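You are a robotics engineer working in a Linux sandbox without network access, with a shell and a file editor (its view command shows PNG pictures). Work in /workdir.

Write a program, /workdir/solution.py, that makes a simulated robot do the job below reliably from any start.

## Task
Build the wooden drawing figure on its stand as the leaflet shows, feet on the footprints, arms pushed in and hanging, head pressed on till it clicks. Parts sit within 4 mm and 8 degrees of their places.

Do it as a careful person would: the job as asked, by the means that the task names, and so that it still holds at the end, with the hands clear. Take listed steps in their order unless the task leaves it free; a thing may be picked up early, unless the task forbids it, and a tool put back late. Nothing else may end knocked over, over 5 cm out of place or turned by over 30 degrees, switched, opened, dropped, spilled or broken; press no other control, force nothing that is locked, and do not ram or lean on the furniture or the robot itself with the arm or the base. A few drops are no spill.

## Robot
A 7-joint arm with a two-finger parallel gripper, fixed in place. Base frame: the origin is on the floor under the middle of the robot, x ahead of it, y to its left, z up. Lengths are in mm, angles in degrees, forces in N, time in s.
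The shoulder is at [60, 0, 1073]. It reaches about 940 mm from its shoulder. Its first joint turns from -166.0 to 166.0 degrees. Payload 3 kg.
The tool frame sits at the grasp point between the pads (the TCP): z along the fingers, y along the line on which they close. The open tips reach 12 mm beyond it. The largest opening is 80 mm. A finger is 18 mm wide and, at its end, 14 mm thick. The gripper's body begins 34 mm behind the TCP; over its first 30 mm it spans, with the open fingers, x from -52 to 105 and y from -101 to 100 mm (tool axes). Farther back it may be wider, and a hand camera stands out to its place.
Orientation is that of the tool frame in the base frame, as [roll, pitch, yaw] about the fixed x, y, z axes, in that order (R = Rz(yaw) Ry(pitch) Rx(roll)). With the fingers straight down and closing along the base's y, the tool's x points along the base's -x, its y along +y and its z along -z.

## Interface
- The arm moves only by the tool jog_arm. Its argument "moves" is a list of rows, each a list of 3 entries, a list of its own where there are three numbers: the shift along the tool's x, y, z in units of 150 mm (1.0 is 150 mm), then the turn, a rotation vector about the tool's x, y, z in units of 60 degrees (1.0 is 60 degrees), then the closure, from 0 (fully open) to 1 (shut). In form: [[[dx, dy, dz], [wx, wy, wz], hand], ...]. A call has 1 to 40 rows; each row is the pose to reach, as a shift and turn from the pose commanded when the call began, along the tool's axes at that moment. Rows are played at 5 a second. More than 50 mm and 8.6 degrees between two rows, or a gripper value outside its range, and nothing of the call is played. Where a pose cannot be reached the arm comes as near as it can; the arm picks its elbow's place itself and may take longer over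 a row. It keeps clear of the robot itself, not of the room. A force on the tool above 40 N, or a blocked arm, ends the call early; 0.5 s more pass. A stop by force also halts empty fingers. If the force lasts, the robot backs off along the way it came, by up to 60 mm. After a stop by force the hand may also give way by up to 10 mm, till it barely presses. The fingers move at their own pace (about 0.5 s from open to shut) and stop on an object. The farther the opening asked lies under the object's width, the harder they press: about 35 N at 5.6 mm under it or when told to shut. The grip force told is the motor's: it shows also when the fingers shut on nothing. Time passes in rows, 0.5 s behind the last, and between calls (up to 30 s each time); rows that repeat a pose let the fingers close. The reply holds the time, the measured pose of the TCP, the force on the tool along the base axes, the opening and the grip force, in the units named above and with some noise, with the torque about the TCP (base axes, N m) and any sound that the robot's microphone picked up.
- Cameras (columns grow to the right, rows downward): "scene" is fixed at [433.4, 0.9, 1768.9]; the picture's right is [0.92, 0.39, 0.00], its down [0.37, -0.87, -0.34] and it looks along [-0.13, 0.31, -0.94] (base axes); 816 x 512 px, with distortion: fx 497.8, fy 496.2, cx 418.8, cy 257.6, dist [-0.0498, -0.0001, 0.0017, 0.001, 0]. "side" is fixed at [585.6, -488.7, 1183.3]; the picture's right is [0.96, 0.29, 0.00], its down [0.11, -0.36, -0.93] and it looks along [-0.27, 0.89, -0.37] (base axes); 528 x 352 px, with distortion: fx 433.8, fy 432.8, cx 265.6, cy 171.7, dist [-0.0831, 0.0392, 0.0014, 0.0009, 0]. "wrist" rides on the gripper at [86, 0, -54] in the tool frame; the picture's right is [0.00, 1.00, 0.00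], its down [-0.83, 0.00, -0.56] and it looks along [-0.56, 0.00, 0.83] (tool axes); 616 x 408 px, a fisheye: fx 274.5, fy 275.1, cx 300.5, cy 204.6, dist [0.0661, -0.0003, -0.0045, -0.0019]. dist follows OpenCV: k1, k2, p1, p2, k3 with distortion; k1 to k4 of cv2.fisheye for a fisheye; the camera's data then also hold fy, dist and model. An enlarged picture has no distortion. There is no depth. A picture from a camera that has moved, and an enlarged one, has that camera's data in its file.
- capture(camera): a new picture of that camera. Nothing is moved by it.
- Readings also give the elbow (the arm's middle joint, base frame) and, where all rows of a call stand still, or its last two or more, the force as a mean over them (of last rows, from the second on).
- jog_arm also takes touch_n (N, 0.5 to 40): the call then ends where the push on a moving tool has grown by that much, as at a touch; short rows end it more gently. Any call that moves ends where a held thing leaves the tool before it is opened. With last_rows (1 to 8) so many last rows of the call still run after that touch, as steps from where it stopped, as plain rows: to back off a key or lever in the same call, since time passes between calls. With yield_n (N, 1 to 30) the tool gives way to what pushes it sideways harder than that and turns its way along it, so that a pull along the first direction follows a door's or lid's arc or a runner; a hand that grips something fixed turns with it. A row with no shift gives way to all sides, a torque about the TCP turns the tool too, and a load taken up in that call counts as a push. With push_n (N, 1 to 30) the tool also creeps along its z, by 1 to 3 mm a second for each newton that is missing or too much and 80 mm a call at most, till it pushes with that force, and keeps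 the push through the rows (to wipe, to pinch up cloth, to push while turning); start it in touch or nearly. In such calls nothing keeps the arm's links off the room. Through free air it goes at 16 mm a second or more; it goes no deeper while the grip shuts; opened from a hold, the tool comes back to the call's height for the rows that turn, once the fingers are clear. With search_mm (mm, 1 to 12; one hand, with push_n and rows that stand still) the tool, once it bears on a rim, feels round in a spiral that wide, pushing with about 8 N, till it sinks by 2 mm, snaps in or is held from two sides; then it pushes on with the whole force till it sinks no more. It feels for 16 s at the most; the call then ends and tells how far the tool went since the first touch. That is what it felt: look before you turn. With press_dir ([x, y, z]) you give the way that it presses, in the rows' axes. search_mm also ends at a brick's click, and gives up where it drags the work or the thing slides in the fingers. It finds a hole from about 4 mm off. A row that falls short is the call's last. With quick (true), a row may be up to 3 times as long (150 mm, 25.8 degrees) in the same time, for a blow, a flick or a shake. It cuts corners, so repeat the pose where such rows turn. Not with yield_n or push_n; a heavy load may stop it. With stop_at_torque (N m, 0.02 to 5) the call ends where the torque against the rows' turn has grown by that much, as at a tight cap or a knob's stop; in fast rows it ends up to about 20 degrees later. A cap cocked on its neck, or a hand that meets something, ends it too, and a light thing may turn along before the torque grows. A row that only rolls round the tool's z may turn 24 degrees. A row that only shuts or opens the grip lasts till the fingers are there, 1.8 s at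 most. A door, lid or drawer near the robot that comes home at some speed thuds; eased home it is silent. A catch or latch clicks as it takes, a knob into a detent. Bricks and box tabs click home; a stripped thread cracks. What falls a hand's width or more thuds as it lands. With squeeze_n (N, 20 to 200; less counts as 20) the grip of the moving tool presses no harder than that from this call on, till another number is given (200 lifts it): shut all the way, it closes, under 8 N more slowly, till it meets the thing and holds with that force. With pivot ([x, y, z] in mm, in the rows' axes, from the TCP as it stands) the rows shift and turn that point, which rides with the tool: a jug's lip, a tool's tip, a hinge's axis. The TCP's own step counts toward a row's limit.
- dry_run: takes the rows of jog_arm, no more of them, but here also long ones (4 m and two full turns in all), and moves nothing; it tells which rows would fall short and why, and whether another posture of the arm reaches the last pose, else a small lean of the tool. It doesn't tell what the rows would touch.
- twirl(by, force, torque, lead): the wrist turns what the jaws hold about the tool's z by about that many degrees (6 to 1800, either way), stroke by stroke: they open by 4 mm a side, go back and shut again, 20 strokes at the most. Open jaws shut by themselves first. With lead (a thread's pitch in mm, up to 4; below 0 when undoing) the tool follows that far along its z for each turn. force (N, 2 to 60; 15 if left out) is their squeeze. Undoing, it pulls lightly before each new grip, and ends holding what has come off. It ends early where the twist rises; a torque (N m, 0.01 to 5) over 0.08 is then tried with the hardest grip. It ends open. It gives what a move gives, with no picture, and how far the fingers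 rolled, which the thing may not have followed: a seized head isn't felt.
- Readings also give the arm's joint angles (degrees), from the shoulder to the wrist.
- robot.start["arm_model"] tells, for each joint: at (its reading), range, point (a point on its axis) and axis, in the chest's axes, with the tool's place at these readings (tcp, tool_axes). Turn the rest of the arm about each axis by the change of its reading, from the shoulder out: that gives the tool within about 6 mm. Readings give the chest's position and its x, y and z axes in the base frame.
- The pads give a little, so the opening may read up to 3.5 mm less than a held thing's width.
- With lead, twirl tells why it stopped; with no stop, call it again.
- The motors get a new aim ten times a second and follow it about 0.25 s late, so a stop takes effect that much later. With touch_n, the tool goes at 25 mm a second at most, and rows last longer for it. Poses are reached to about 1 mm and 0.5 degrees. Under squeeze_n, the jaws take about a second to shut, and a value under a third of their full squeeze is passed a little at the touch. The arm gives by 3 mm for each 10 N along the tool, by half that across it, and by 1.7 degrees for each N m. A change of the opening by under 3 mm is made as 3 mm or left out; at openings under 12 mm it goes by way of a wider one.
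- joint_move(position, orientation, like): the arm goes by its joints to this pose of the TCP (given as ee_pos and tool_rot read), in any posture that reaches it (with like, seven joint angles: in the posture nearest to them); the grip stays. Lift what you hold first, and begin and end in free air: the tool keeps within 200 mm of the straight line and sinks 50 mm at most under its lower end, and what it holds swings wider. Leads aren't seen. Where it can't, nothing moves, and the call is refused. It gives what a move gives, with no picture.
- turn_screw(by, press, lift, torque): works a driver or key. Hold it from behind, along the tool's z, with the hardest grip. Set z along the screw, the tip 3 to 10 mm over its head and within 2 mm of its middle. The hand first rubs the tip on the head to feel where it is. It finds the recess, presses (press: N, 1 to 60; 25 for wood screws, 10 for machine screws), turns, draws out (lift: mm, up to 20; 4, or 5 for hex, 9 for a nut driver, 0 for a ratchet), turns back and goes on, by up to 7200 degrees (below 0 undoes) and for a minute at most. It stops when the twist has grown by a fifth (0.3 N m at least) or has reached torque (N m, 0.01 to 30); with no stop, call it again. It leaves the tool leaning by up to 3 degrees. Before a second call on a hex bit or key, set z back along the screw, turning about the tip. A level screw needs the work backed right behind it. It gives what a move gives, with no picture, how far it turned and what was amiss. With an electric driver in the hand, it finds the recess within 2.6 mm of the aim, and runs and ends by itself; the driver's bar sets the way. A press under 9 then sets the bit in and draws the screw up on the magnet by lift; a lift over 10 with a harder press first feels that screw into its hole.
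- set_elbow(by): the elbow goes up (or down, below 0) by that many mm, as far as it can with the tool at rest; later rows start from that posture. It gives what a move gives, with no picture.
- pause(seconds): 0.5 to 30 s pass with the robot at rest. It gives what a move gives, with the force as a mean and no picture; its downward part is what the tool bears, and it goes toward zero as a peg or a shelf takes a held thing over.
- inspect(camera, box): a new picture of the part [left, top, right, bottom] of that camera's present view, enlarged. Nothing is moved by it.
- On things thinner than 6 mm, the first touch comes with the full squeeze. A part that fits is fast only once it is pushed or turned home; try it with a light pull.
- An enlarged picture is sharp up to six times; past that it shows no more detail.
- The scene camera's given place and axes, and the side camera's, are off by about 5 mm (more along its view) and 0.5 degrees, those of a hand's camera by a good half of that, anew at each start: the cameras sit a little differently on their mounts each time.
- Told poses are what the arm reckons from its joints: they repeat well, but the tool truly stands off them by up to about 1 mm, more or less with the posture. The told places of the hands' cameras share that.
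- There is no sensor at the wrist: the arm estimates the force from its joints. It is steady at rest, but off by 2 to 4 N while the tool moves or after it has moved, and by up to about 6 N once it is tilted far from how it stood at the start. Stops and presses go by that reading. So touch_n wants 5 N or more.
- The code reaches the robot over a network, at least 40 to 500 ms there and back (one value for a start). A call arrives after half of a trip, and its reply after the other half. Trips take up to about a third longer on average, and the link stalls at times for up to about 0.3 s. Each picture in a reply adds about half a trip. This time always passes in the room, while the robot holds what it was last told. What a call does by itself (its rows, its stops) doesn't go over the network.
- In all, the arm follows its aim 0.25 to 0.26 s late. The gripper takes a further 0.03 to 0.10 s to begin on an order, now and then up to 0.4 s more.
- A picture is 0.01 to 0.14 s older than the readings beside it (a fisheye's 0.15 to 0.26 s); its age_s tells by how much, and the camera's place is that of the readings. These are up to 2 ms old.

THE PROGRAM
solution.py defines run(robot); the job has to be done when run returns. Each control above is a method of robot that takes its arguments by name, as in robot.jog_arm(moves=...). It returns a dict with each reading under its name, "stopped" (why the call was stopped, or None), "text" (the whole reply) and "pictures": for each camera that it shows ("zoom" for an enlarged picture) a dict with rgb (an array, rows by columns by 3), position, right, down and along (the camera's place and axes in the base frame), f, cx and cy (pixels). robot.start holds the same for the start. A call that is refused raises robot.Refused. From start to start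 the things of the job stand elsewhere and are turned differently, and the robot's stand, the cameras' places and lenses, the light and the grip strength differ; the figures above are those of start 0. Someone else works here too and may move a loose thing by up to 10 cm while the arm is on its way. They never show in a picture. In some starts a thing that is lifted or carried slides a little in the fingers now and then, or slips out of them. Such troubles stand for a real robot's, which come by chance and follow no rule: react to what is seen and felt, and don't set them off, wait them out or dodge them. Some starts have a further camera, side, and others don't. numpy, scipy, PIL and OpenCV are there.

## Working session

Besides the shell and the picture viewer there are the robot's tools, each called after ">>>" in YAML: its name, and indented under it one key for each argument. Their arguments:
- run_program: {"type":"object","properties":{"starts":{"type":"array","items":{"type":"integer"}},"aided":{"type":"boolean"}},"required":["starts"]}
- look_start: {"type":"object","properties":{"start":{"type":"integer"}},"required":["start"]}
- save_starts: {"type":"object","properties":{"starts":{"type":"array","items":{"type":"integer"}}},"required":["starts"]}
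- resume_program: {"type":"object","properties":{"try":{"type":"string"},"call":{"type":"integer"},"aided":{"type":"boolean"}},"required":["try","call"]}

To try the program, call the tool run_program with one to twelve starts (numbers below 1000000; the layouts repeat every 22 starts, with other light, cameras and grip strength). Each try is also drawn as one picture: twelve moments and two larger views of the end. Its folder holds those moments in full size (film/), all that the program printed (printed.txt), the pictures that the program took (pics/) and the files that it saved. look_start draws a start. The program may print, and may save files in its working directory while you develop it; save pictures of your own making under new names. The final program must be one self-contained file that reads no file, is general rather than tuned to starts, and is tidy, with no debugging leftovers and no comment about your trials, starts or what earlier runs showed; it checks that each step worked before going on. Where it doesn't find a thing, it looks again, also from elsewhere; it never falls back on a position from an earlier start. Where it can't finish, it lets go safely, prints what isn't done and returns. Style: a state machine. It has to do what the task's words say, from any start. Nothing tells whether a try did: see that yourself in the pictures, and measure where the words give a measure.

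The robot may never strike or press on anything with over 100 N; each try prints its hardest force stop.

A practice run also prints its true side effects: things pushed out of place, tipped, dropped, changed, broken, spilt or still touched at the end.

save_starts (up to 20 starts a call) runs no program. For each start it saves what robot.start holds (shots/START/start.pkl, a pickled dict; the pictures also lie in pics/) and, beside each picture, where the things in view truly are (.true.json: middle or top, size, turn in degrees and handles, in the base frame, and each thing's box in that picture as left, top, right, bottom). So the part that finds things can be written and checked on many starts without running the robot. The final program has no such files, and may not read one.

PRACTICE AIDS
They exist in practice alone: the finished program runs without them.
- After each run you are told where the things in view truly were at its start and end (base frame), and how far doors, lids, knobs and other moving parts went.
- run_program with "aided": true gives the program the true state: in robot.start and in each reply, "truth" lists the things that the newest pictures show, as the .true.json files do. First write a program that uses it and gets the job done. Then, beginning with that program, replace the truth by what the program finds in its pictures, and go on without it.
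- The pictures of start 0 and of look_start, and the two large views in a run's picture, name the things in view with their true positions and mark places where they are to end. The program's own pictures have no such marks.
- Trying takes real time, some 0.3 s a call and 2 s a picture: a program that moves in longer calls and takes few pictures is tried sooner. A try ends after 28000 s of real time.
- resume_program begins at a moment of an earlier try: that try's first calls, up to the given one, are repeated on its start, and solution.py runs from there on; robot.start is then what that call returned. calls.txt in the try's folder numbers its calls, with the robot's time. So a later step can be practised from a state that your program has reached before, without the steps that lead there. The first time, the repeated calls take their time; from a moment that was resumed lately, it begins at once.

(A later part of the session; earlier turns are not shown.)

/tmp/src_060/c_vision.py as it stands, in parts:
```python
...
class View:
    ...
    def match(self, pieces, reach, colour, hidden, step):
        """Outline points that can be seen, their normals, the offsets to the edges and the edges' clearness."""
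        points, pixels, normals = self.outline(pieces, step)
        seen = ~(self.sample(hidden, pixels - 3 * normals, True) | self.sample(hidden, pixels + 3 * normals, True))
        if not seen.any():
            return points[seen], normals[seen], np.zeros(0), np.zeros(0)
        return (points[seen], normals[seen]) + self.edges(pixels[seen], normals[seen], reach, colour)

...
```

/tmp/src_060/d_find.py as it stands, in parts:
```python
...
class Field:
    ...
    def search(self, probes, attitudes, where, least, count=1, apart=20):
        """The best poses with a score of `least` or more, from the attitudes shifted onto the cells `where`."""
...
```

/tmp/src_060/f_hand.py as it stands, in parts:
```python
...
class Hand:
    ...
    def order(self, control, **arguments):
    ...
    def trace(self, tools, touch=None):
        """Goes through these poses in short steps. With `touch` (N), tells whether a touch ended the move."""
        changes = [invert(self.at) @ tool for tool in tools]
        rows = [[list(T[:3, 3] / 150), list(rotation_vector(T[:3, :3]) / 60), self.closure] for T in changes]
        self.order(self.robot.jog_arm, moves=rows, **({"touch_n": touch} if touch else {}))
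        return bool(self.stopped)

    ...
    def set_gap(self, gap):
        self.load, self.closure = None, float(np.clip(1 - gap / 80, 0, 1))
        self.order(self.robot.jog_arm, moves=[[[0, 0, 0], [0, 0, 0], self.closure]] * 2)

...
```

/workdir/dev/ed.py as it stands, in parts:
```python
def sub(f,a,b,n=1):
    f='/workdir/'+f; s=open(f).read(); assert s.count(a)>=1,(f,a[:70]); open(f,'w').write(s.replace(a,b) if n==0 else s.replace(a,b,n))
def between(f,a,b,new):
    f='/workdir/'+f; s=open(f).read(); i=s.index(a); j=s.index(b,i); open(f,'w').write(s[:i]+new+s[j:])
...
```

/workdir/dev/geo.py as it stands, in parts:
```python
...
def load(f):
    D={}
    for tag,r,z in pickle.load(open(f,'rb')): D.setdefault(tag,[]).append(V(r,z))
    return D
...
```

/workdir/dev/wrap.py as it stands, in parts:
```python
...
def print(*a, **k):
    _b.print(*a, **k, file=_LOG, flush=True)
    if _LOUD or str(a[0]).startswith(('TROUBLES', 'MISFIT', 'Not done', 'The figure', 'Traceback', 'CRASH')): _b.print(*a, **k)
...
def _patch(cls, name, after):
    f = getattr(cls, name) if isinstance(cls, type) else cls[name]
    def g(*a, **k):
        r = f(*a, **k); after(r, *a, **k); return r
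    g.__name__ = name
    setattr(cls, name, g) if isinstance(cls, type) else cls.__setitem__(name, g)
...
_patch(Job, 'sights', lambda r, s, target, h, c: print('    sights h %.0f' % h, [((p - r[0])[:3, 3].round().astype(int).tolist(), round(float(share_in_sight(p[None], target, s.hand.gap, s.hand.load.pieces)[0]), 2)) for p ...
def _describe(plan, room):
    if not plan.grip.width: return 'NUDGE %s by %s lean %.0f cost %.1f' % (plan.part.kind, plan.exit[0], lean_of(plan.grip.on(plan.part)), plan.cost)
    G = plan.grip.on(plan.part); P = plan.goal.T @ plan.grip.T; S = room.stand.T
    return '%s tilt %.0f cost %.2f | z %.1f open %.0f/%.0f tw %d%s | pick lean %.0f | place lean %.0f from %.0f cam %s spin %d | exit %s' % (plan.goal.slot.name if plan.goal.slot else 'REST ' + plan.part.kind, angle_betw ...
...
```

View /workdir/runs/060_start42/film.png

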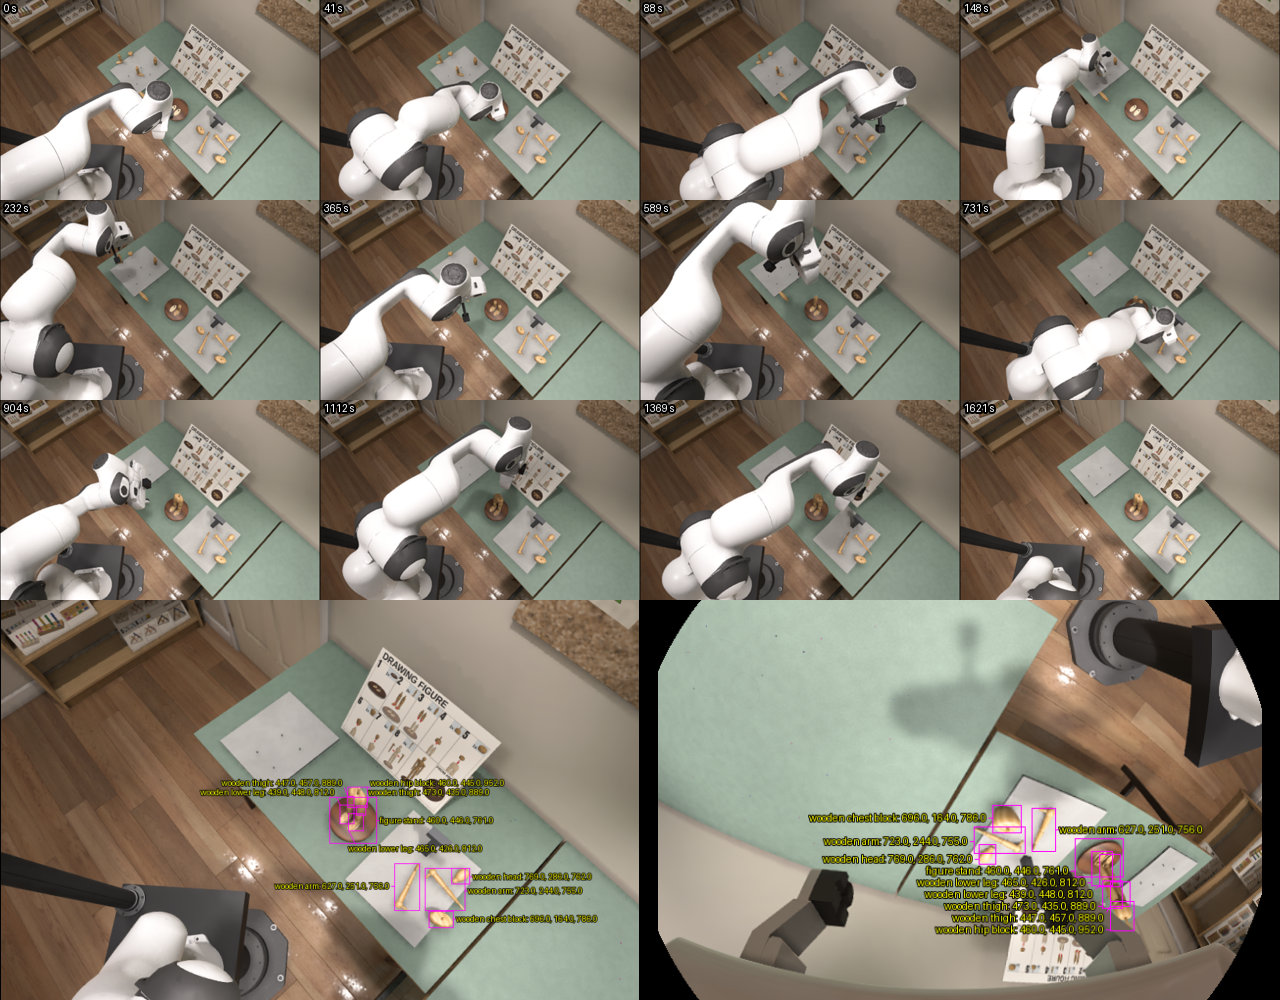

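```bash
cd /workdir; ls runs/060_start42 runs/060_start42/film | head -40; ls runs/060_start42/pics | wc -l; cat runs/060_start42/printed.txt | head -20; cat src/f_hand.py
```

```text
runs/060_start42:
calls.txt
film
film.png
pics
printed.txt
solution.py

runs/060_start42/film:
00_0s.png
01_41s.png
02_88s.png
03_148s.png
04_232s.png
05_365s.png
06_589s.png
07_731s.png
08_904s.png
09_1112s.png
10_1369s.png
11_1621s.png
460
find_stand: the stand is not in sight
approach: the thigh is not where it was
approach: the thigh is not where it was
check: the left thigh is not to be seen in its place
approach: the waist ball is not where it was
carry: the part slipped out of the fingers
check: the waist ball is not to be seen in its place
Not done: the waist ball is not on the figure; the chest block is not on the figure; the head is not on the figure; the right arm is not on the figure; the left arm is not on the figure.


# ---------------------------------------------------------------------------------------------------- the robot

class Trouble(Exception):
    """A step went otherwise than planned."""


class Refusal(Trouble):
    """The robot would not make a move."""


class Collision(Trouble):
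    """The arm ran into something."""


class Hand:
    """Moves the robot's tool, takes pictures with its camera and keeps its latest readings.

    `load` is the part in the jaws, with its pose in the tool frame. The camera's told places differ from those that
    follow from the tool's readings by `camera_offset`; `mount` is how it truly sits, against its nominal pose.
    """

    def __init__(self, robot):
        self.robot, self.chain = robot, Chain(robot.start)
        self.closure, self.load, self.rested = 0.0, None, True
        self.note(robot.start)
        self.lens = robot.start["pictures"]["wrist"]
        self.camera_offset = self.lens["position"] - (self.at @ CAMERA)[:3, 3]
        self.mount, self.gains = np.eye(4), np.ones(3)

    def note(self, reply):
        self.at = pose(reply["ee_pos"], Rotation.from_euler("xyz", reply["tool_rot"], degrees=True).as_matrix())
        self.q, self.gap = np.array(reply["joint angles"], float), reply["finger_gap"]
        self.stopped, self.heard = reply.get("stopped"), str(reply.get("heard", ""))

    def order(self, control, **arguments):
        self.rested = False
        try:
            self.note(control(**arguments))
        except self.robot.Refused as refusal:
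            raise Refusal(f"the robot refused a move: {refusal}") from refusal
        if self.load and self.gap < EMPTY_GAP:
            self.load = None
            raise Trouble("the part slipped out of the fingers")
        if self.stopped and "touch_n" not in arguments:
            raise Collision(f"the arm was stopped: {self.stopped}")

    def trace(self, tools, touch=None):
        """Goes through these poses in short steps. With `touch` (N), tells whether a touch ended the move."""
        changes = [invert(self.at) @ tool for tool in tools]
        rows = [[list(T[:3, 3] / 150), list(rotation_vector(T[:3, :3]) / 60), self.closure] for T in changes]
        self.order(self.robot.jog_arm, moves=rows, **({"touch_n": touch} if touch else {}))
        return bool(self.stopped)

    def slide(self, goal, step=30, touch=None):
        """Goes straight to a pose."""
        change = invert(self.at) @ goal
        way, twist = change[:3, 3], rotation_vector(change[:3, :3])
        count = int(np.clip(max(np.linalg.norm(way) / step, np.linalg.norm(twist) / 5) + 1, 1, 40))
        shares = np.arange(1, count + 1) / count
        return self.trace([self.at @ moved(turn(twist, share), way * share) for share in shares], touch)

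    def swing(self, tools, q):
        """Goes to the last of these poses by the joints, else through all of them; tells whether it got there."""
        goal = tools[-1]
        angles = Rotation.from_matrix(goal[:3, :3]).as_euler("xyz", degrees=True)
        try:
            self.order(self.robot.joint_move, position=list(goal[:3, 3]), orientation=list(angles), like=list(q))
        except Refusal:
            self.trace(tools)
        return np.abs(self.at - goal)[:3].max(0) @ [30, 30, 30, 1] < 6 and np.abs(self.q - q).max() < 30

    def set_gap(self, gap):
        self.load, self.closure = None, float(np.clip(1 - gap / 80, 0, 1))
        self.order(self.robot.jog_arm, moves=[[[0, 0, 0], [0, 0, 0], self.closure]] * 2)

    def wait(self, seconds):
        self.order(self.robot.pause, seconds=seconds)
        self.rested = True

    def carried(self):
        return Thing(self.load.kind, self.at @ self.load.T)

    def viewpoint(self, points, azimuth, elevation, distance):
        """The tool pose that sees the points from there, aimed off them so that the jaws and their load hide little."""
        along = -turn(np.cross(heading(azimuth), Z), elevation)[:3, :3] @ heading(azimuth)
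        straight = pose((points.min(0) + points.max(0)) / 2 - distance * along, axes(along, heading(azimuth - 90)))
        aims = grid((8, 18), (0, 20, -20, 32, -32)) if self.load else np.array([(8, 0)])
        tools = np.array([straight @ turn(X, -lead) @ turn(Y, swerve) @ invert(CAMERA) for lead, swerve in aims])
        shares = share_in_sight(tools, some(points, 200), self.gap, self.load.pieces if self.load else ())
        return tools[np.argmax(shares - np.linalg.norm(aims, axis=1) / 400)]

    def photograph(self, points, of_load=False):
        """An enlarged picture of the hand camera that takes in these points."""
        if not self.rested:
            self.wait(0.5)
        local = apply(invert(self.at @ CAMERA), points)
        off_axis = np.hypot(local[:, 0], local[:, 1]) + 1e-9
        angle = np.arctan2(off_axis, local[:, 2])
        radius = self.lens["f"] * angle * (1 + self.lens["dist"][0] * angle ** 2)
        size = np.array(self.lens["rgb"].shape[1::-1])
        pixels = np.clip(local[:, :2] * (radius / off_axis)[:, None] + [self.lens["cx"], self.lens["cy"]], 0, size)
        half = int(np.clip(np.ptp(pixels, axis=0).max() / 2 + 12, 50, size[1] / 2 - 4))
        middle = np.clip((pixels.min(0) + pixels.max(0)) / 2, half, size - half).astype(int)
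        reply = self.robot.inspect(camera="wrist", box=[int(n) for n in (*(middle - half), *(middle + half))])
        view = View(reply["pictures"]["zoom"], self.gains)
        view.told = moved(view.told, -self.camera_offset)
        self.gains, view.T = view.gains, view.told @ self.mount
        view.covered = view.silhouette([apply(self.at, p) for p in hand_pieces(self.gap, 0.5)[:7]], 2)
        if self.load and not of_load:
            view.covered |= view.silhouette(self.carried().pieces, round(1.5 * view.scale(self.at[:3, 3])))
        return view


class Pilot:
    """Takes the hand through free air, on the lowest way that keeps it and its load clear of all things."""

    def __init__(self, hand, room):
        self.hand, self.room, self.chain = hand, room, hand.chain

    def free_space(self, clearance, tools, q, caution=1):
        """The room round the robot and its load. The load may have slid: its room is divided by `caution`."""
        space, load = np.minimum(clearance.of_hand(tools, self.hand.gap), clearance.of_links(q)), self.hand.load
        if load:
            above = self.room.headroom(apply(tools @ load.T, load.shape.corners)).min(1)
            space = np.minimum(space, np.minimum(clearance.of_load(tools @ load.T, load.shape) / caution, above))
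        return space

    def can_slide(self, clearance, start, end, margin):
        """Whether the straight way between two poses near the present one is within reach and clear."""
        tools = line(start, end)
        q, reached = self.chain.solve(tools, np.tile(self.hand.q, (len(tools), 1)), ease=False, steps=12)
        return reached.all() and self.free_space(clearance, tools, q).min() >= margin

    def leg(self, start, q_start, goal, q_goal):
        """Tool poses and joint angles along a straight line of the joints."""
        count = int(max(np.abs(q_goal - q_start).max() / 1.5, 3))
        share = np.linspace(0, 1, count + 1)[:, None]
        q = q_start + share * (q_goal - q_start)
        tools = self.chain.forward(q)[0]
        tools[:, :3, 3] += (1 - share) * (start - tools[0])[:3, 3] + share * (goal - tools[-1])[:3, 3]
        tools[-1] = goal
        return tools, q

    def stopover(self, end, q, q_other, level):
        """A pose at this level above one end of a way, with its posture; or None. If need be, it is drawn in towards
        the robot and turned part way to the posture at the other end."""
        shares = np.array([[0], [0.15], [0.3], [0.5]])
        seeds = q + shares * (q_other - q)
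        tools = self.chain.forward(seeds)[0]
        tools[:, :3, 3] = end[:3, 3] + (level - end[2, 3]) * (Z - 2 * shares * heading(azimuth_of(end[:3, 3])))
        postures, reached = self.chain.solve(tools, seeds, ease=False, steps=20)
        return (tools[reached][0], postures[reached][0]) if reached.any() else None

    def route(self, clearance, start, end, margin, caution):
        """The legs of a clear way between two (pose, posture), or None."""
        ends, q_ends = (np.array(column) for column in zip(start, end))
        space_at_ends = self.free_space(clearance, ends, q_ends, caution)
        if space_at_ends[1] < 0:
            return None
        low, high = np.sort(ends[:, 2, 3])
        for level in np.r_[np.arange(low, high - 20, 45), high + np.array([0, 25, 50, 80, 120, 170, 230, 300, 380])]:
            lower = np.flatnonzero(ends[:, 2, 3] < level - 1)
            stops = [self.stopover(ends[i], q_ends[i], q_ends[1 - i], level) for i in lower]
            stops = [start, *filter(None, stops), end]
            legs = [self.leg(*a, *b) for a, b in zip(stops, stops[1:])]
            tools, q = (np.concatenate(column) for column in zip(*legs))
            from_ends = np.linalg.norm(tools[:, None, :3, 3] - ends[:, :3, 3], axis=2)
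            wanted = np.minimum(margin, (space_at_ends - 1.5 + 0.1 * from_ends).min(1))
            if np.all(self.free_space(clearance, tools, q, caution) >= wanted):
                return legs
        return None

    def sidestep(self, clearance, tool, q):
        """The roomiest (pose, posture) that a short, straight and clear way from this one leads to."""
        directions = [unit(direction) for direction in grid(*[(-1, 0, 1)] * 3) if direction.any()]
        lengths = np.arange(0, 91, 9)
        tools = np.array([moved(tool, direction * length) for direction in directions for length in lengths])
        postures, reached = self.chain.solve(tools, np.tile(q, (len(tools), 1)), ease=False, steps=12)
        space = np.where(reached, self.free_space(clearance, tools, postures), -np.inf).reshape(-1, len(lengths))
        clear = np.logical_and.accumulate(space >= min(space[0, 0] - 0.5, 3), axis=1)
        best = np.where(clear, np.minimum(space, 30) - lengths / 20, -np.inf).argmax()
        return tools[best], postures[best]

    def route_with_sidesteps(self, clearance, start, end):
        """The legs of a clear way out of a tight place or into one, or None."""
        if self.free_space(clearance, end[0][None], end[1][None])[0] < -self.room.slack - 1:
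            return None
        first, last = self.sidestep(clearance, *start), self.sidestep(clearance, *end)
        legs = self.route(clearance, first, last, 5, 1)
        return legs and [self.leg(*start, *first), *legs, self.leg(*last, *end)]

    def posture(self, goal, like):
        """A posture for a pose, like the given one or else near the present one; or None."""
        if like is None:
            (q,), (strain,) = self.chain.postures(goal, lambda q: np.abs(q - self.hand.q).max(1) / 200)
            return q if np.isfinite(strain) else None
        (q,), (reached,) = self.chain.solve(goal, [like], ease=False, steps=20)
        return q if reached else None

    def travel(self, *goals, like=None):
        """Goes to the first of these poses that can be reached, in a posture like the given one; tells if it did."""
        clearance = Clearance(self.room, self.chain)
        for (margin, caution), goal in product(((28, 2), (TRANSIT_MARGIN, 1.5), (3, 1), (None, 1)), goals):
            q = self.posture(goal, like)
            if q is None:
                continue
            if margin:
                legs = self.route(clearance, (self.hand.at, self.hand.q), (goal, q), margin, caution)
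            else:
                legs = self.route_with_sidesteps(clearance, (self.hand.at, self.hand.q), (goal, q))
            if legs and self.follow(legs):
                return True
        return False

    def follow(self, legs):
        for tools, q in legs:
            for rows in np.array_split(np.arange(1, len(q)), math.ceil(len(q) / 30)):
                if not self.hand.swing(tools[rows], q[rows[-1]]):
                    return False
        return True

    def views(self, points, *sights, details=()):
        """Pictures of the points, or of each of these details of them, from about these (azimuth, elevation,
        distance), where the hand can get there."""
        views = []
        options = [(0, 0, 1), (0, 8, 1), (15, 0, 1), (-15, 0, 1), (0, 8, 1.25), (0, -10, 1), (30, 0, 1), (-30, 0, 1)]
        for azimuth, elevation, distance in sights:
            poses = [self.hand.viewpoint(points, azimuth + a, elevation + e, distance * d) for a, e, d in options]
            if self.travel(*poses):
                views += [self.hand.photograph(detail) for detail in details or [points]]
        return views
```

```bash
cd /workdir; ls runs/060_start42/pics | head -4; cat runs/060_start42/pics/$(ls runs/060_start42/pics | grep json | sed -n 20p); echo; cat > dev/s72.py <<'E'
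import sys,json,glob,os,re,numpy as np
d=sys.argv[1]; a,b=int(sys.argv[2]),int(sys.argv[3])
pics=sorted(glob.glob(d+'/pics/*.json'))
calls=[l.split() for l in open(d+'/calls.txt') if l[0].isdigit()]
k=0; out=''
P={int(re.match(r'\d+',os.path.basename(p))[0]):p for p in pics}
for c in calls:
    n=int(c[0])
    if a<=n<=b:
        out+=' %d:%s/%s'%(n,c[3][:2] if c[3]!='joint_move' else 'JM',c[1])
        if n in P: j=json.load(open(P[n])); out+=' '+str(np.round(j['position']).astype(int).tolist())+'\n'
print(out)
E
ls runs/060_start42/pics | grep json | sed -n '100,104p'; head -3 runs/060_start42/calls.txt
```

```text
000_scene.json
000_scene.png
000_side.json
000_side.png
{"position": [757.4, 94.8, 1155.1], "right": [-0.8554, -0.5179, -0.0017], "down": [-0.4091, 0.6738, 0.6154], "along": [-0.3176, 0.5271, -0.7883], "f": 440.4, "cx": 306.5, "cy": 441.6, "age_s": 0.199}
335_zoom.json
336_zoom.json
354_zoom.json
355_zoom.json
362_zoom.json
1 1.4 s jog_arm
2 1.7 s capture
3 2.8 s jog_arm
```

```bash
cd /workdir; python dev/s72.py runs/060_start42 560 680 | cut -c1-330
```

```text
 560:in/802.8 [507, 275, 886]
 561:in/803.2 562:jo/807.0 563:JM/809.0 564:JM/810.9 565:JM/812.0 566:pa/813.3 567:in/813.5 568:jo/818.4 569:pa/819.6 570:in/819.9 571:jo/822.2 572:jo/823.3 [539, 498, 1058]
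 573:JM/825.4 574:JM/827.4 575:pa/828.6 576:in/828.9 577:JM/831.2 [537, 498, 1058]
 578:JM/832.2 579:pa/833.5 580:in/833.7 581:JM/835.5 582:JM/837.2 [538, 498, 1035]
 583:JM/838.9 584:pa/840.1 585:in/840.4 586:jo/844.9 [492, 495, 1035]
 587:JM/846.8 [492, 496, 1035]
 588:JM/848.5 589:JM/850.3 590:JM/852.1 591:pa/853.3 592:in/853.5 593:jo/858.5 594:pa/859.7 595:in/859.9 596:jo/861.0 597:jo/863.4 598:jo/864.9 599:jo/866.3 600:jo/867.8 601:JM/869.8 602:JM/871.8 603:JM/873.8 604:jo/875.5 605:JM/877.5 [206, 419, 1049]
 606:JM/879.4 [206, 418, 1049]
 607:JM/881.2 608:JM/883.1 609:JM/884.9 610:pa/886.1 611:in/886.4 612:JM/888.3 [470, 190, 1049]
 613:JM/890.0 [470, 190, 1049]
 614:pa/891.2 615:in/891.5 616:JM/893.3 617:JM/895.0 618:pa/896.2 619:in/896.5 620:JM/898.8 [157, 694, 934]
 621:JM/900.8 622:JM/902.7 623:pa/904.0 [162, 722, 840]
 624:in/904.2 625:in/904.6 626:JM/906.8 627:JM/908.7 628:JM/910.7 629:JM/912.6 [-66, 700, 1146]
 630:pa/913.9 631:in/914.1 632:in/914.5 633:JM/917.0 [53, 563, 1120]
 634:JM/918.8 635:JM/920.6 636:JM/922.5 637:JM/924.3 638:pa/925.5 [274, 612, 1134]
 639:in/925.7 640:JM/927.8 641:JM/929.6 642:JM/930.6 643:pa/931.8 644:in/932.1 645:JM/934.3 [86, 854, 975]
 646:JM/936.0 647:pa/937.2 648:in/937.5 649:JM/939.5 [93, 881, 880]
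 650:JM/941.3 651:pa/942.6 652:in/942.8 653:JM/944.0 654:JM/945.6 655:JM/947.2 656:pa/948.5 657:in/948.7 658:JM/951.8 659:JM/953.7 660:JM/955.5 661:JM/957.3 662:JM/959.1 663:JM/960.0 664:pa/961.3 665:in/961.5 [212, 524, 1288]
 666:JM/963.2 667:JM/964.7 668:JM/965.7 669:pa/967.0 [345, 373, 1340]
 670:in/967.2 671:JM/969.3 672:JM/971.2 673:pa/972.5 [424, 187, 1288]
 674:in/972.7 675:JM/974.8 676:JM/976.8 677:pa/978.0 678:in/978.3 679:JM/979.4 [206, 419, 1050]
 680:JM/981.1 [206, 419, 1050]
```

```bash
cd /workdir; python dev/s72.py runs/060_start43 640 790 | cut -c1-330
```

```text
 640:JM/1053.8 641:JM/1055.5 642:jo/1057.3 643:JM/1059.5 644:JM/1061.5 [428, 126, 1090]
 645:JM/1063.5 [428, 126, 1090]
 646:JM/1065.6 [428, 126, 1090]
 647:pa/1067.0 648:in/1067.5 649:JM/1069.6 650:JM/1071.6 [440, 355, 1219]
 651:pa/1073.1 652:in/1073.5 653:JM/1075.9 [440, 355, 1118]
 654:JM/1077.8 655:pa/1079.2 656:in/1079.7 657:JM/1082.1 658:JM/1084.0 659:JM/1086.1 660:JM/1087.9 661:pa/1089.4 662:in/1089.9 663:in/1090.5 664:in/1091.1 665:JM/1093.3 666:JM/1095.3 667:JM/1097.3 668:JM/1099.2 669:pa/1100.6 670:in/1101.1 [100, 316, 1090]
 671:in/1101.6 [100, 316, 1090]
 672:in/1102.3 [100, 316, 1090]
 673:JM/1105.5 674:JM/1107.7 675:JM/1109.9 676:JM/1112.0 677:JM/1113.2 678:pa/1114.6 [428, 126, 1090]
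 679:in/1115.1 [428, 126, 1090]
 680:JM/1117.2 [428, 126, 1090]
 681:JM/1119.2 682:JM/1120.5 683:pa/1121.9 684:in/1122.3 685:JM/1124.7 686:JM/1126.8 [664, 143, 1001]
 687:pa/1128.3 688:in/1128.7 689:JM/1130.8 [663, 143, 901]
 690:JM/1132.7 691:pa/1134.2 692:in/1134.7 693:JM/1136.1 694:JM/1137.9 695:JM/1139.7 696:pa/1141.1 697:in/1141.7 698:JM/1146.1 699:JM/1148.2 700:JM/1150.2 701:JM/1152.2 702:JM/1154.3 703:JM/1155.5 704:pa/1156.9 705:in/1157.4 706:JM/1159.6 [106, 351, 1289]
 707:JM/1161.4 708:JM/1162.6 709:pa/1164.1 710:in/1164.6 [294, 277, 1341]
 711:JM/1166.8 712:JM/1168.9 713:pa/1170.3 714:in/1170.7 [449, 149, 1289]
 715:JM/1172.8 716:JM/1174.7 717:pa/1176.1 718:in/1176.5 719:JM/1177.9 720:JM/1179.7 [127, 322, 1127]
 721:JM/1181.5 [127, 322, 1127]
 722:pa/1183.0 [127, 322, 1127]
 723:in/1183.3 724:JM/1186.8 725:JM/1188.8 726:JM/1190.8 727:JM/1193.0 728:JM/1195.0 [419, 154, 1127]
 729:JM/1196.9 [419, 154, 1127]
 730:pa/1198.3 [419, 154, 1127]
 731:in/1198.7 732:in/1199.3 733:in/1200.0 734:JM/1202.5 735:JM/1204.6 736:JM/1206.7 737:JM/1208.9 738:pa/1210.3 [301, 456, 1148]
 739:in/1210.7 740:in/1211.4 741:in/1212.0 742:jo/1214.7 743:JM/1216.8 [259, 218, 1120]
 744:JM/1218.8 745:JM/1220.9 746:JM/1222.8 747:pa/1224.3 [482, 310, 1214]
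 748:in/1224.8 749:JM/1227.0 750:JM/1228.9 751:pa/1230.4 [445, 88, 1134]
 752:in/1230.8 753:JM/1233.0 754:JM/1234.9 755:pa/1236.4 756:in/1236.8 [656, 168, 1155]
 757:JM/1239.2 758:JM/1241.1 759:JM/1243.2 760:JM/1245.0 761:pa/1246.5 762:in/1246.9 763:in/1247.5 764:in/1248.1 [133, 458, 1148]
 765:JM/1250.3 766:JM/1252.3 767:JM/1254.2 768:JM/1256.2 769:pa/1257.7 [149, 218, 1120]
 770:in/1258.1 771:in/1258.7 772:in/1259.3 773:JM/1262.8 774:JM/1265.0 [343, 360, 1214]
 775:JM/1267.3 776:JM/1269.6 777:pa/1271.0 778:in/1271.4 [360, 135, 1135]
 779:JM/1273.6 780:JM/1275.4 781:JM/1276.6 782:pa/1277.9 783:in/1278.4 [546, 263, 1155]
 784:JM/1280.8 785:JM/1283.0 786:pa/1284.5 787:in/1284.9 788:JM/1287.1 789:JM/1289.0 790:pa/1290.4
```

```bash
cd /workdir; cat > dev/s73.py <<'E'
import re,glob,sys,pickle,lzma,numpy as np
for f in sorted(glob.glob('runs/0[2-5]*/log.txt')):
    L=open(f).read().split('\n'); plan=''
    for i,l in enumerate(L):
        if l.startswith('  PLAN'): plan=l
        if 'TROUBLE ' in l and 'slipped' in l:
            kind=re.search(r'PLAN (?:REST )?(?:left |right )?(.*?) tilt',plan)[1]
            call=int(L[i+1][1:].split('|')[0])
            try: d=pickle.loads(lzma.decompress(open(f[:-7]+'s%04d_recover.xz'%call,'rb').read()))
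            except Exception as e: continue
            at=d['hand']['at'][:3,3]; st=d['room']['stand']['T'][:3,3]; src=d['plan']['part']['T'][:3,3]
            if kind not in ('head','waist ball'): continue
            found=None
            for m in L[i:]:
                r=re.search(r"\('%s', \[(-?\d+), (-?\d+), (-?\d+)\]"%kind,m)
                if r: found=np.array([int(x) for x in r.groups()]); break
            print(f[5:16],call,l.split()[1],kind,'h %.0f'%(at[2]-740),'from src %.0f'%np.linalg.norm((at-src)[:2]),'to stand %.0f'%np.linalg.norm((at-st)[:2]),'rolled',None if found is None else round(np.linalg.norm((found-at)[:2])))
E
python dev/s73.py; grep -h "TROUBLE .*slipped" runs/0[2-5]*/log.txt | sort | uniq -c
```

```text
036_start10 561 take: head h 110 from src 34 to stand 286 rolled 32
037_start10 499 carry: head h 277 from src 133 to stand 174 rolled 196
043_start32 702 take: head h 133 from src 26 to stand 108 rolled 65
050_start54 391 carry: waist ball h 237 from src 72 to stand 373 rolled 29
     25   TROUBLE carry: the part slipped out of the fingers
     13   TROUBLE take: the part slipped out of the fingers
```

```bash
cd /workdir; sed -i "s/if kind not in ('head','waist ball'): continue/pass/" dev/s73.py; python dev/s73.py | sort -k4,4 | cut -c1-120; grep -l "slipped" runs/0[56]*/printed.txt | wc -l
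```

```text
036_start1/ 639 take: arm h 111 from src 78 to stand 308 rolled 128
037_start10 798 take: arm h 74 from src 53 to stand 224 rolled 17
037_start12 710 take: arm h 73 from src 30 to stand 367 rolled 46
038_start28 665 carry: arm h 253 from src 525 to stand 127 rolled 265
043_start31 1180 carry: arm h 240 from src 248 to stand 118 rolled 210
047_start34 688 take: arm h 81 from src 31 to stand 369 rolled 49
047_start35 733 take: arm h 131 from src 81 to stand 261 rolled 21
048_start34 954 carry: arm h 230 from src 175 to stand 118 rolled 146
050_start49 964 take: arm h 128 from src 99 to stand 347 rolled 42
050_start56 780 carry: arm h 263 from src 195 to stand 349 rolled 21
051_start49 1557 carry: arm h 180 from src 89 to stand 181 rolled 26
053_start68 859 carry: arm h 166 from src 100 to stand 308 rolled 96
038_start36 479 carry: chest block h 223 from src 40 to stand 265 rolled 67
038_start36 515 take: chest block h 85 from src 46 to stand 230 rolled 5
053_start79 637 take: chest block h 108 from src 0 to stand 361 rolled 1
036_start10 561 take: head h 110 from src 34 to stand 286 rolled 32
037_start10 499 carry: head h 277 from src 133 to stand 174 rolled 196
043_start32 702 take: head h 133 from src 26 to stand 108 rolled 65
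032_start3/ 393 take: hip block h 112 from src 1 to stand 310 rolled 2
036_start3/ 453 carry: hip block h 216 from src 4 to stand 311 rolled 32
042_start26 582 carry: hip block h 278 from src 6 to stand 347 rolled 71
032_start3/ 158 take: lower leg h 133 from src 1 to stand 331 rolled 14
032_start3/ 196 carry: lower leg h 217 from src 224 to stand 113 rolled 27
032_start5/ 165 carry: lower leg h 205 from src 346 to stand 196 rolled 31
032_start7/ 105 carry: lower leg h 162 from src 216 to stand 239 rolled 178
036_start3/ 154 carry: lower leg h 193 from src 168 to stand 245 rolled 57
036_start7/ 105 carry: lower leg h 159 from src 322 to stand 131 rolled 288
038_start26 108 carry: lower leg h 221 from src 314 to stand 189 rolled 171
038_start36 151 take: lower leg h 133 from src 1 to stand 273 rolled 13
043_start31 192 carry: lower leg h 233 from src 186 to stand 262 rolled 101
047_start35 105 carry: lower leg h 207 from src 101 to stand 345 rolled 90
036_start1/ 212 carry: thigh h 146 from src 81 to stand 278 rolled 120
036_start10 301 carry: thigh h 226 from src 190 to stand 141 rolled 60
038_start28 275 carry: thigh h 150 from src 67 to stand 347 rolled 20
042_start26 400 carry: thigh h 215 from src 172 to stand 121 rolled 28
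047_start44 308 carry: thigh h 310 from src 54 to stand 271 rolled 4
053_start79 324 carry: thigh h 217 from src 186 to stand 234 rolled 140
050_start54 391 carry: waist ball h 237 from src 72 to stand 373 rolled 29
10
```

```bash
cd /workdir; grep -h "      stopped" runs/*/log.txt | sed 's/[0-9.-]\+/N/g' | cut -c1-200 | sort | uniq -c | sort -rn | head; grep -h "REFUSED" runs/*/log.txt | sed 's/[0-9.-]\+/N/g' | cut -c1-150 | sort | uniq -c | sort -rn | head -5; grep -rhi "fell short\|falls short\|fall short" runs/*/printed.txt runs/*/log.txt | sed 's/[0-9.-]\+/N/g' | cut -c1-250 | sort | uniq -c | sort -rn | head -5; sed -n 276,300p src/a_head.py; cat src/b_chain.py
```

```text
     25       stopped the held thing left the tool; the commanded pose is now the measured one [N, N, N]
     13       stopped stopped in row N: the held thing left the tool; the commanded pose is now the measured one [N, N, N]
      4       stopped stopped in row N: the force on the tool passed its limit at N N (the readings are from after the stop); the commanded pose is now the measured one [N, N, N]
      2       stopped the force on the tool passed its limit at N N (the readings are from after the stop); the commanded pose is now the measured one [N, N, N]
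     32       REFUSED joint_move it found no way there; nothing moved {'position': array([ N,  N, N]), 'orientation': array([N,   N, N]), 'like': array([N, N,
     27       REFUSED joint_move it found no way there; nothing moved {'position': array([ N, N, N]), 'orientation': array([N,   N, N]), 'like': array([N, N, 
     19       REFUSED joint_move it found no way there; nothing moved {'position': array([ N,   N, N]), 'orientation': array([N,   N, N]), 'like': array([N, N
     15       REFUSED joint_move it found no way there; nothing moved {'position': array([ N,   N, N]), 'orientation': array([N,    N,  N]), 'like': array([N,
     13       REFUSED joint_move it found no way there; nothing moved {'position': array([ N,   N, N]), 'orientation': array([ N,    N, N]), 'like': array([N,
SLOTS = {slot.name: slot for step in STEPS for slot in step}

NOMINAL_TABLE_HEIGHT = 741
TALLEST_THING = 280
TRANSIT_MARGIN = 18
RELEASE_PLAY = 8
TWIST_PLAY = 4
LAST_LOOK = 45
BACK_OFF = 75
EMPTY_GAP = 2
FINGER_REACH = 11.5
GROUND_GRACE = 0.7
WRIST_BACK, WRIST_ASIDE, WRIST_REACH = 210, 88, 712
NUDGE_GAP = 1
NUDGE_LENGTHS = (20, 45, 75, 110)
CAMERA = pose((86, 0, -54), axes((-0.5624, 0, 0.8269), Y))
START_HEIGHT = 1150
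SURE_SUPPORT = 0.8
GOOD_SUPPORT = 0.6
FAIR_SUPPORT = 0.5
LEAST_SUPPORT = 0.35
AWKWARD_COST = 6.5
HOPELESS_COST = 10
MOST_SETBACKS = 16
MOST_COLLISIONS = 2


# ---------------------------------------------------------------------------------------------------- kinematics

class Chain:
    """The arm's joints: where the links are, and which angles give a pose."""

    def __init__(self, start):
        model = start["arm_model"]
        chest = np.array(start["chest position"], float)
        self.at = np.array(model["at"], float)
        self.low, self.high = np.array(model["range"], float).T
        self.point = np.array(model["point"], float) + chest
        self.axis = np.array([unit(axis) for axis in model["axis"]])
        self.cross = np.array([np.cross(np.eye(3), axis) for axis in self.axis])
        self.tool = pose(model["tcp"] + chest, Rotation.from_matrix(np.transpose(model["tool_axes"])).as_matrix())

    def forward(self, q):
        """Tool poses, and each joint's point and axis, for rows of angles."""
        change = np.radians(np.atleast_2d(q) - self.at)
        R, t = np.tile(np.eye(3), (len(change), 1, 1)), np.zeros((len(change), 3))
        points, directions = [], []
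        for j, K in enumerate(self.cross):
            points.append(R @ self.point[j] + t)
            directions.append(R @ self.axis[j])
            sin, cos = np.sin(change[:, j, None, None]), np.cos(change[:, j, None, None])
            R = R @ (np.eye(3) + sin * K + (1 - cos) * (K @ K))
            t = points[-1] - R @ self.point[j]
        T = np.tile(np.eye(4), (len(change), 1, 1))
        T[:, :3, :3], T[:, :3, 3] = R, t
        return T @ self.tool, np.stack(points, 1), np.stack(directions, 1)

    def strain(self, q):
        """How far a posture is from an easy one, with the elbow up and not far back, and no joint near its end."""
        room = np.minimum(q - self.low, self.high - q)
        elbow_back = -np.sin(np.radians(q[..., 1])) * np.cos(np.radians(q[..., 0]))
        return (np.sum((np.clip(25 - room, 0, None) / 15) ** 2, -1) + (np.clip(elbow_back - 0.5, 0, None) / 0.1) ** 2
                + (q[..., 2] / 70) ** 2 + (q[..., 4] / 130) ** 2)

    def solve(self, goals, seeds, ease=True, steps=45):
        """Angles for each goal from each seed, and whether they reach it."""
        q = np.array(seeds, float)
        goals = np.broadcast_to(goals, (len(q), 4, 4))
        for step in range(steps + 1):
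            T, points, directions = self.forward(q)
            miss = np.hstack([(goals[:, :3, 3] - T[:, :3, 3]) / 300,
                              Rotation.from_matrix(goals[:, :3, :3] @ T[:, :3, :3].transpose(0, 2, 1)).as_rotvec()])
            size = np.linalg.norm(miss, axis=1)
            if step == steps:
                return q, size < 0.002
            Jt = np.concatenate([np.cross(directions, T[:, None, :3, 3] - points) / 300, directions], 2)
            J = Jt.transpose(0, 2, 1)
            inverse = Jt @ np.linalg.inv(J @ Jt + 0.002 * np.eye(6))
            move = np.degrees(inverse @ (miss * np.minimum(1, 0.5 / (size + 1e-9))[:, None])[..., None])[..., 0]
            if ease and step < steps - 8:
                slope = self.strain(q[:, None] + np.eye(7)) - self.strain(q[:, None] - np.eye(7))
                move -= ((np.eye(7) - inverse @ J) @ np.clip(120 * slope, -8, 8)[..., None])[..., 0]
            q = np.clip(q + move, self.low + 2, self.high - 2)

    def postures(self, goals, dislike):
        """The best posture for each goal, by its strain and by `dislike`, and its strain (infinite where none)."""
        goals = np.reshape(goals, (-1, 4, 4))
        wrist = goals[:, :3, 3] - 210 * goals[:, :3, 2] - self.point[0]
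        seeds = np.array([[0, 10, 0, 120, roll, bend, last] for roll, bend in ((0, 50), (80, 60), (-80, 60))
                          for last in (-150, -45, 60)], float)
        q = np.tile(seeds, (len(goals), 1, 1))
        q[:, :, 0] = np.degrees(np.arctan2(wrist[:, 1], wrist[:, 0]))[:, None]
        q, good = self.solve(np.repeat(goals, len(seeds), 0), q.reshape(-1, 7))
        cost = np.where(good, self.strain(q), np.inf).reshape(len(goals), -1)
        best, rows = (cost + dislike(q).reshape(cost.shape)).argmin(1), np.arange(len(goals))
        return q.reshape(len(goals), -1, 7)[rows, best], cost[rows, best]
```

```bash
cd /workdir; cat > /tmp/e2.py <<'E'
exec(open('/workdir/dev/ed.py').read())
between(H,'    def swing(self, tools, q):','    def set_gap(','''    def stands_at(self, tool, q, play):
        return np.abs(self.at - tool)[:3].max(0) @ [30, 30, 30, 1] < 6 and np.abs(self.q - q).max() < play

    def swing(self, tools, q):
        """Goes along these poses into a posture, and tells whether it got there. The empty hand goes fast, by the
        joints; a load goes slowly, so that it would not fly far if it slipped."""
        goal = tools[-1]
        angles = Rotation.from_matrix(goal[:3, :3]).as_euler("xyz", degrees=True)
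        if self.load:
            self.trace(tools)
        try:
            if not (self.load and self.stands_at(goal, q, 6)):
                self.order(self.robot.joint_move, position=list(goal[:3, 3]), orientation=list(angles), like=list(q))
        except Refusal:
            self.trace(tools[-1:] if self.load else tools)
        return self.stands_at(goal, q, 30)

''')
sub(H,'''        count = int(max(np.abs(q_goal - q_start).max() / 1.5, 3))
''','''        length = np.linalg.norm((goal - start)[:3, 3]) if self.hand.load else 0
        count = int(max(np.abs(q_goal - q_start).max() / 1.5, length / CARRY_STEP, 3))
''')
sub(H,'math.ceil(len(q) / 30)','math.ceil(len(q) / (20 if self.hand.load else 30))')
sub(A,'TRANSIT_MARGIN = 18\n','TRANSIT_MARGIN = 18\nCARRY_STEP = 10\n')
sub(W,"def _describe(plan, room):","""_patch(Hand, 'stands_at', lambda r, s, tool, q, play: s.load and (play < 10 or not r) and print('      drift', r, play, (s.at - tool)[:3, 3], (s.q - q).round().astype(int).tolist()))
def _describe(plan, room):""")
E
python /tmp/e2.py; cat dev/ed.py; grep -n "def swing" -B4 -A18 src/f_hand.py; dev/build.sh dev
```

```text
def sub(f,a,b,n=1):
    f='/workdir/'+f; s=open(f).read(); assert s.count(a)>=1,(f,a[:70]); open(f,'w').write(s.replace(a,b) if n==0 else s.replace(a,b,n))
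def between(f,a,b,new):
    f='/workdir/'+f; s=open(f).read(); i=s.index(a); j=s.index(b,i); open(f,'w').write(s[:i]+new+s[j:])
A,B,C,D,E,T,H,G,J,W='src/a_head.py src/b_chain.py src/c_vision.py src/d_find.py src/e_room.py src/e_tell.py src/f_hand.py src/g_plan.py src/h_job.py dev/wrap.py'.split()
63-
64-    def stands_at(self, tool, q, play):
65-        return np.abs(self.at - tool)[:3].max(0) @ [30, 30, 30, 1] < 6 and np.abs(self.q - q).max() < play
66-
67:    def swing(self, tools, q):
68-        """Goes along these poses into a posture, and tells whether it got there. The empty hand goes fast, by the
69-        joints; a load goes slowly, so that it would not fly far if it slipped."""
70-        goal = tools[-1]
71-        angles = Rotation.from_matrix(goal[:3, :3]).as_euler("xyz", degrees=True)
72-        if self.load:
73-            self.trace(tools)
74-        try:
75-            if not (self.load and self.stands_at(goal, q, 6)):
76-                self.order(self.robot.joint_move, position=list(goal[:3, 3]), orientation=list(angles), like=list(q))
77-        except Refusal:
78-            self.trace(tools[-1:] if self.load else tools)
79-        return self.stands_at(goal, q, 30)
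80-
81-    def set_gap(self, gap):
82-        self.load, self.closure = None, float(np.clip(1 - gap / 80, 0, 1))
83-        self.order(self.robot.jog_arm, moves=[[[0, 0, 0], [0, 0, 0], self.closure]] * 2)
84-
85-    def wait(self, seconds):
```

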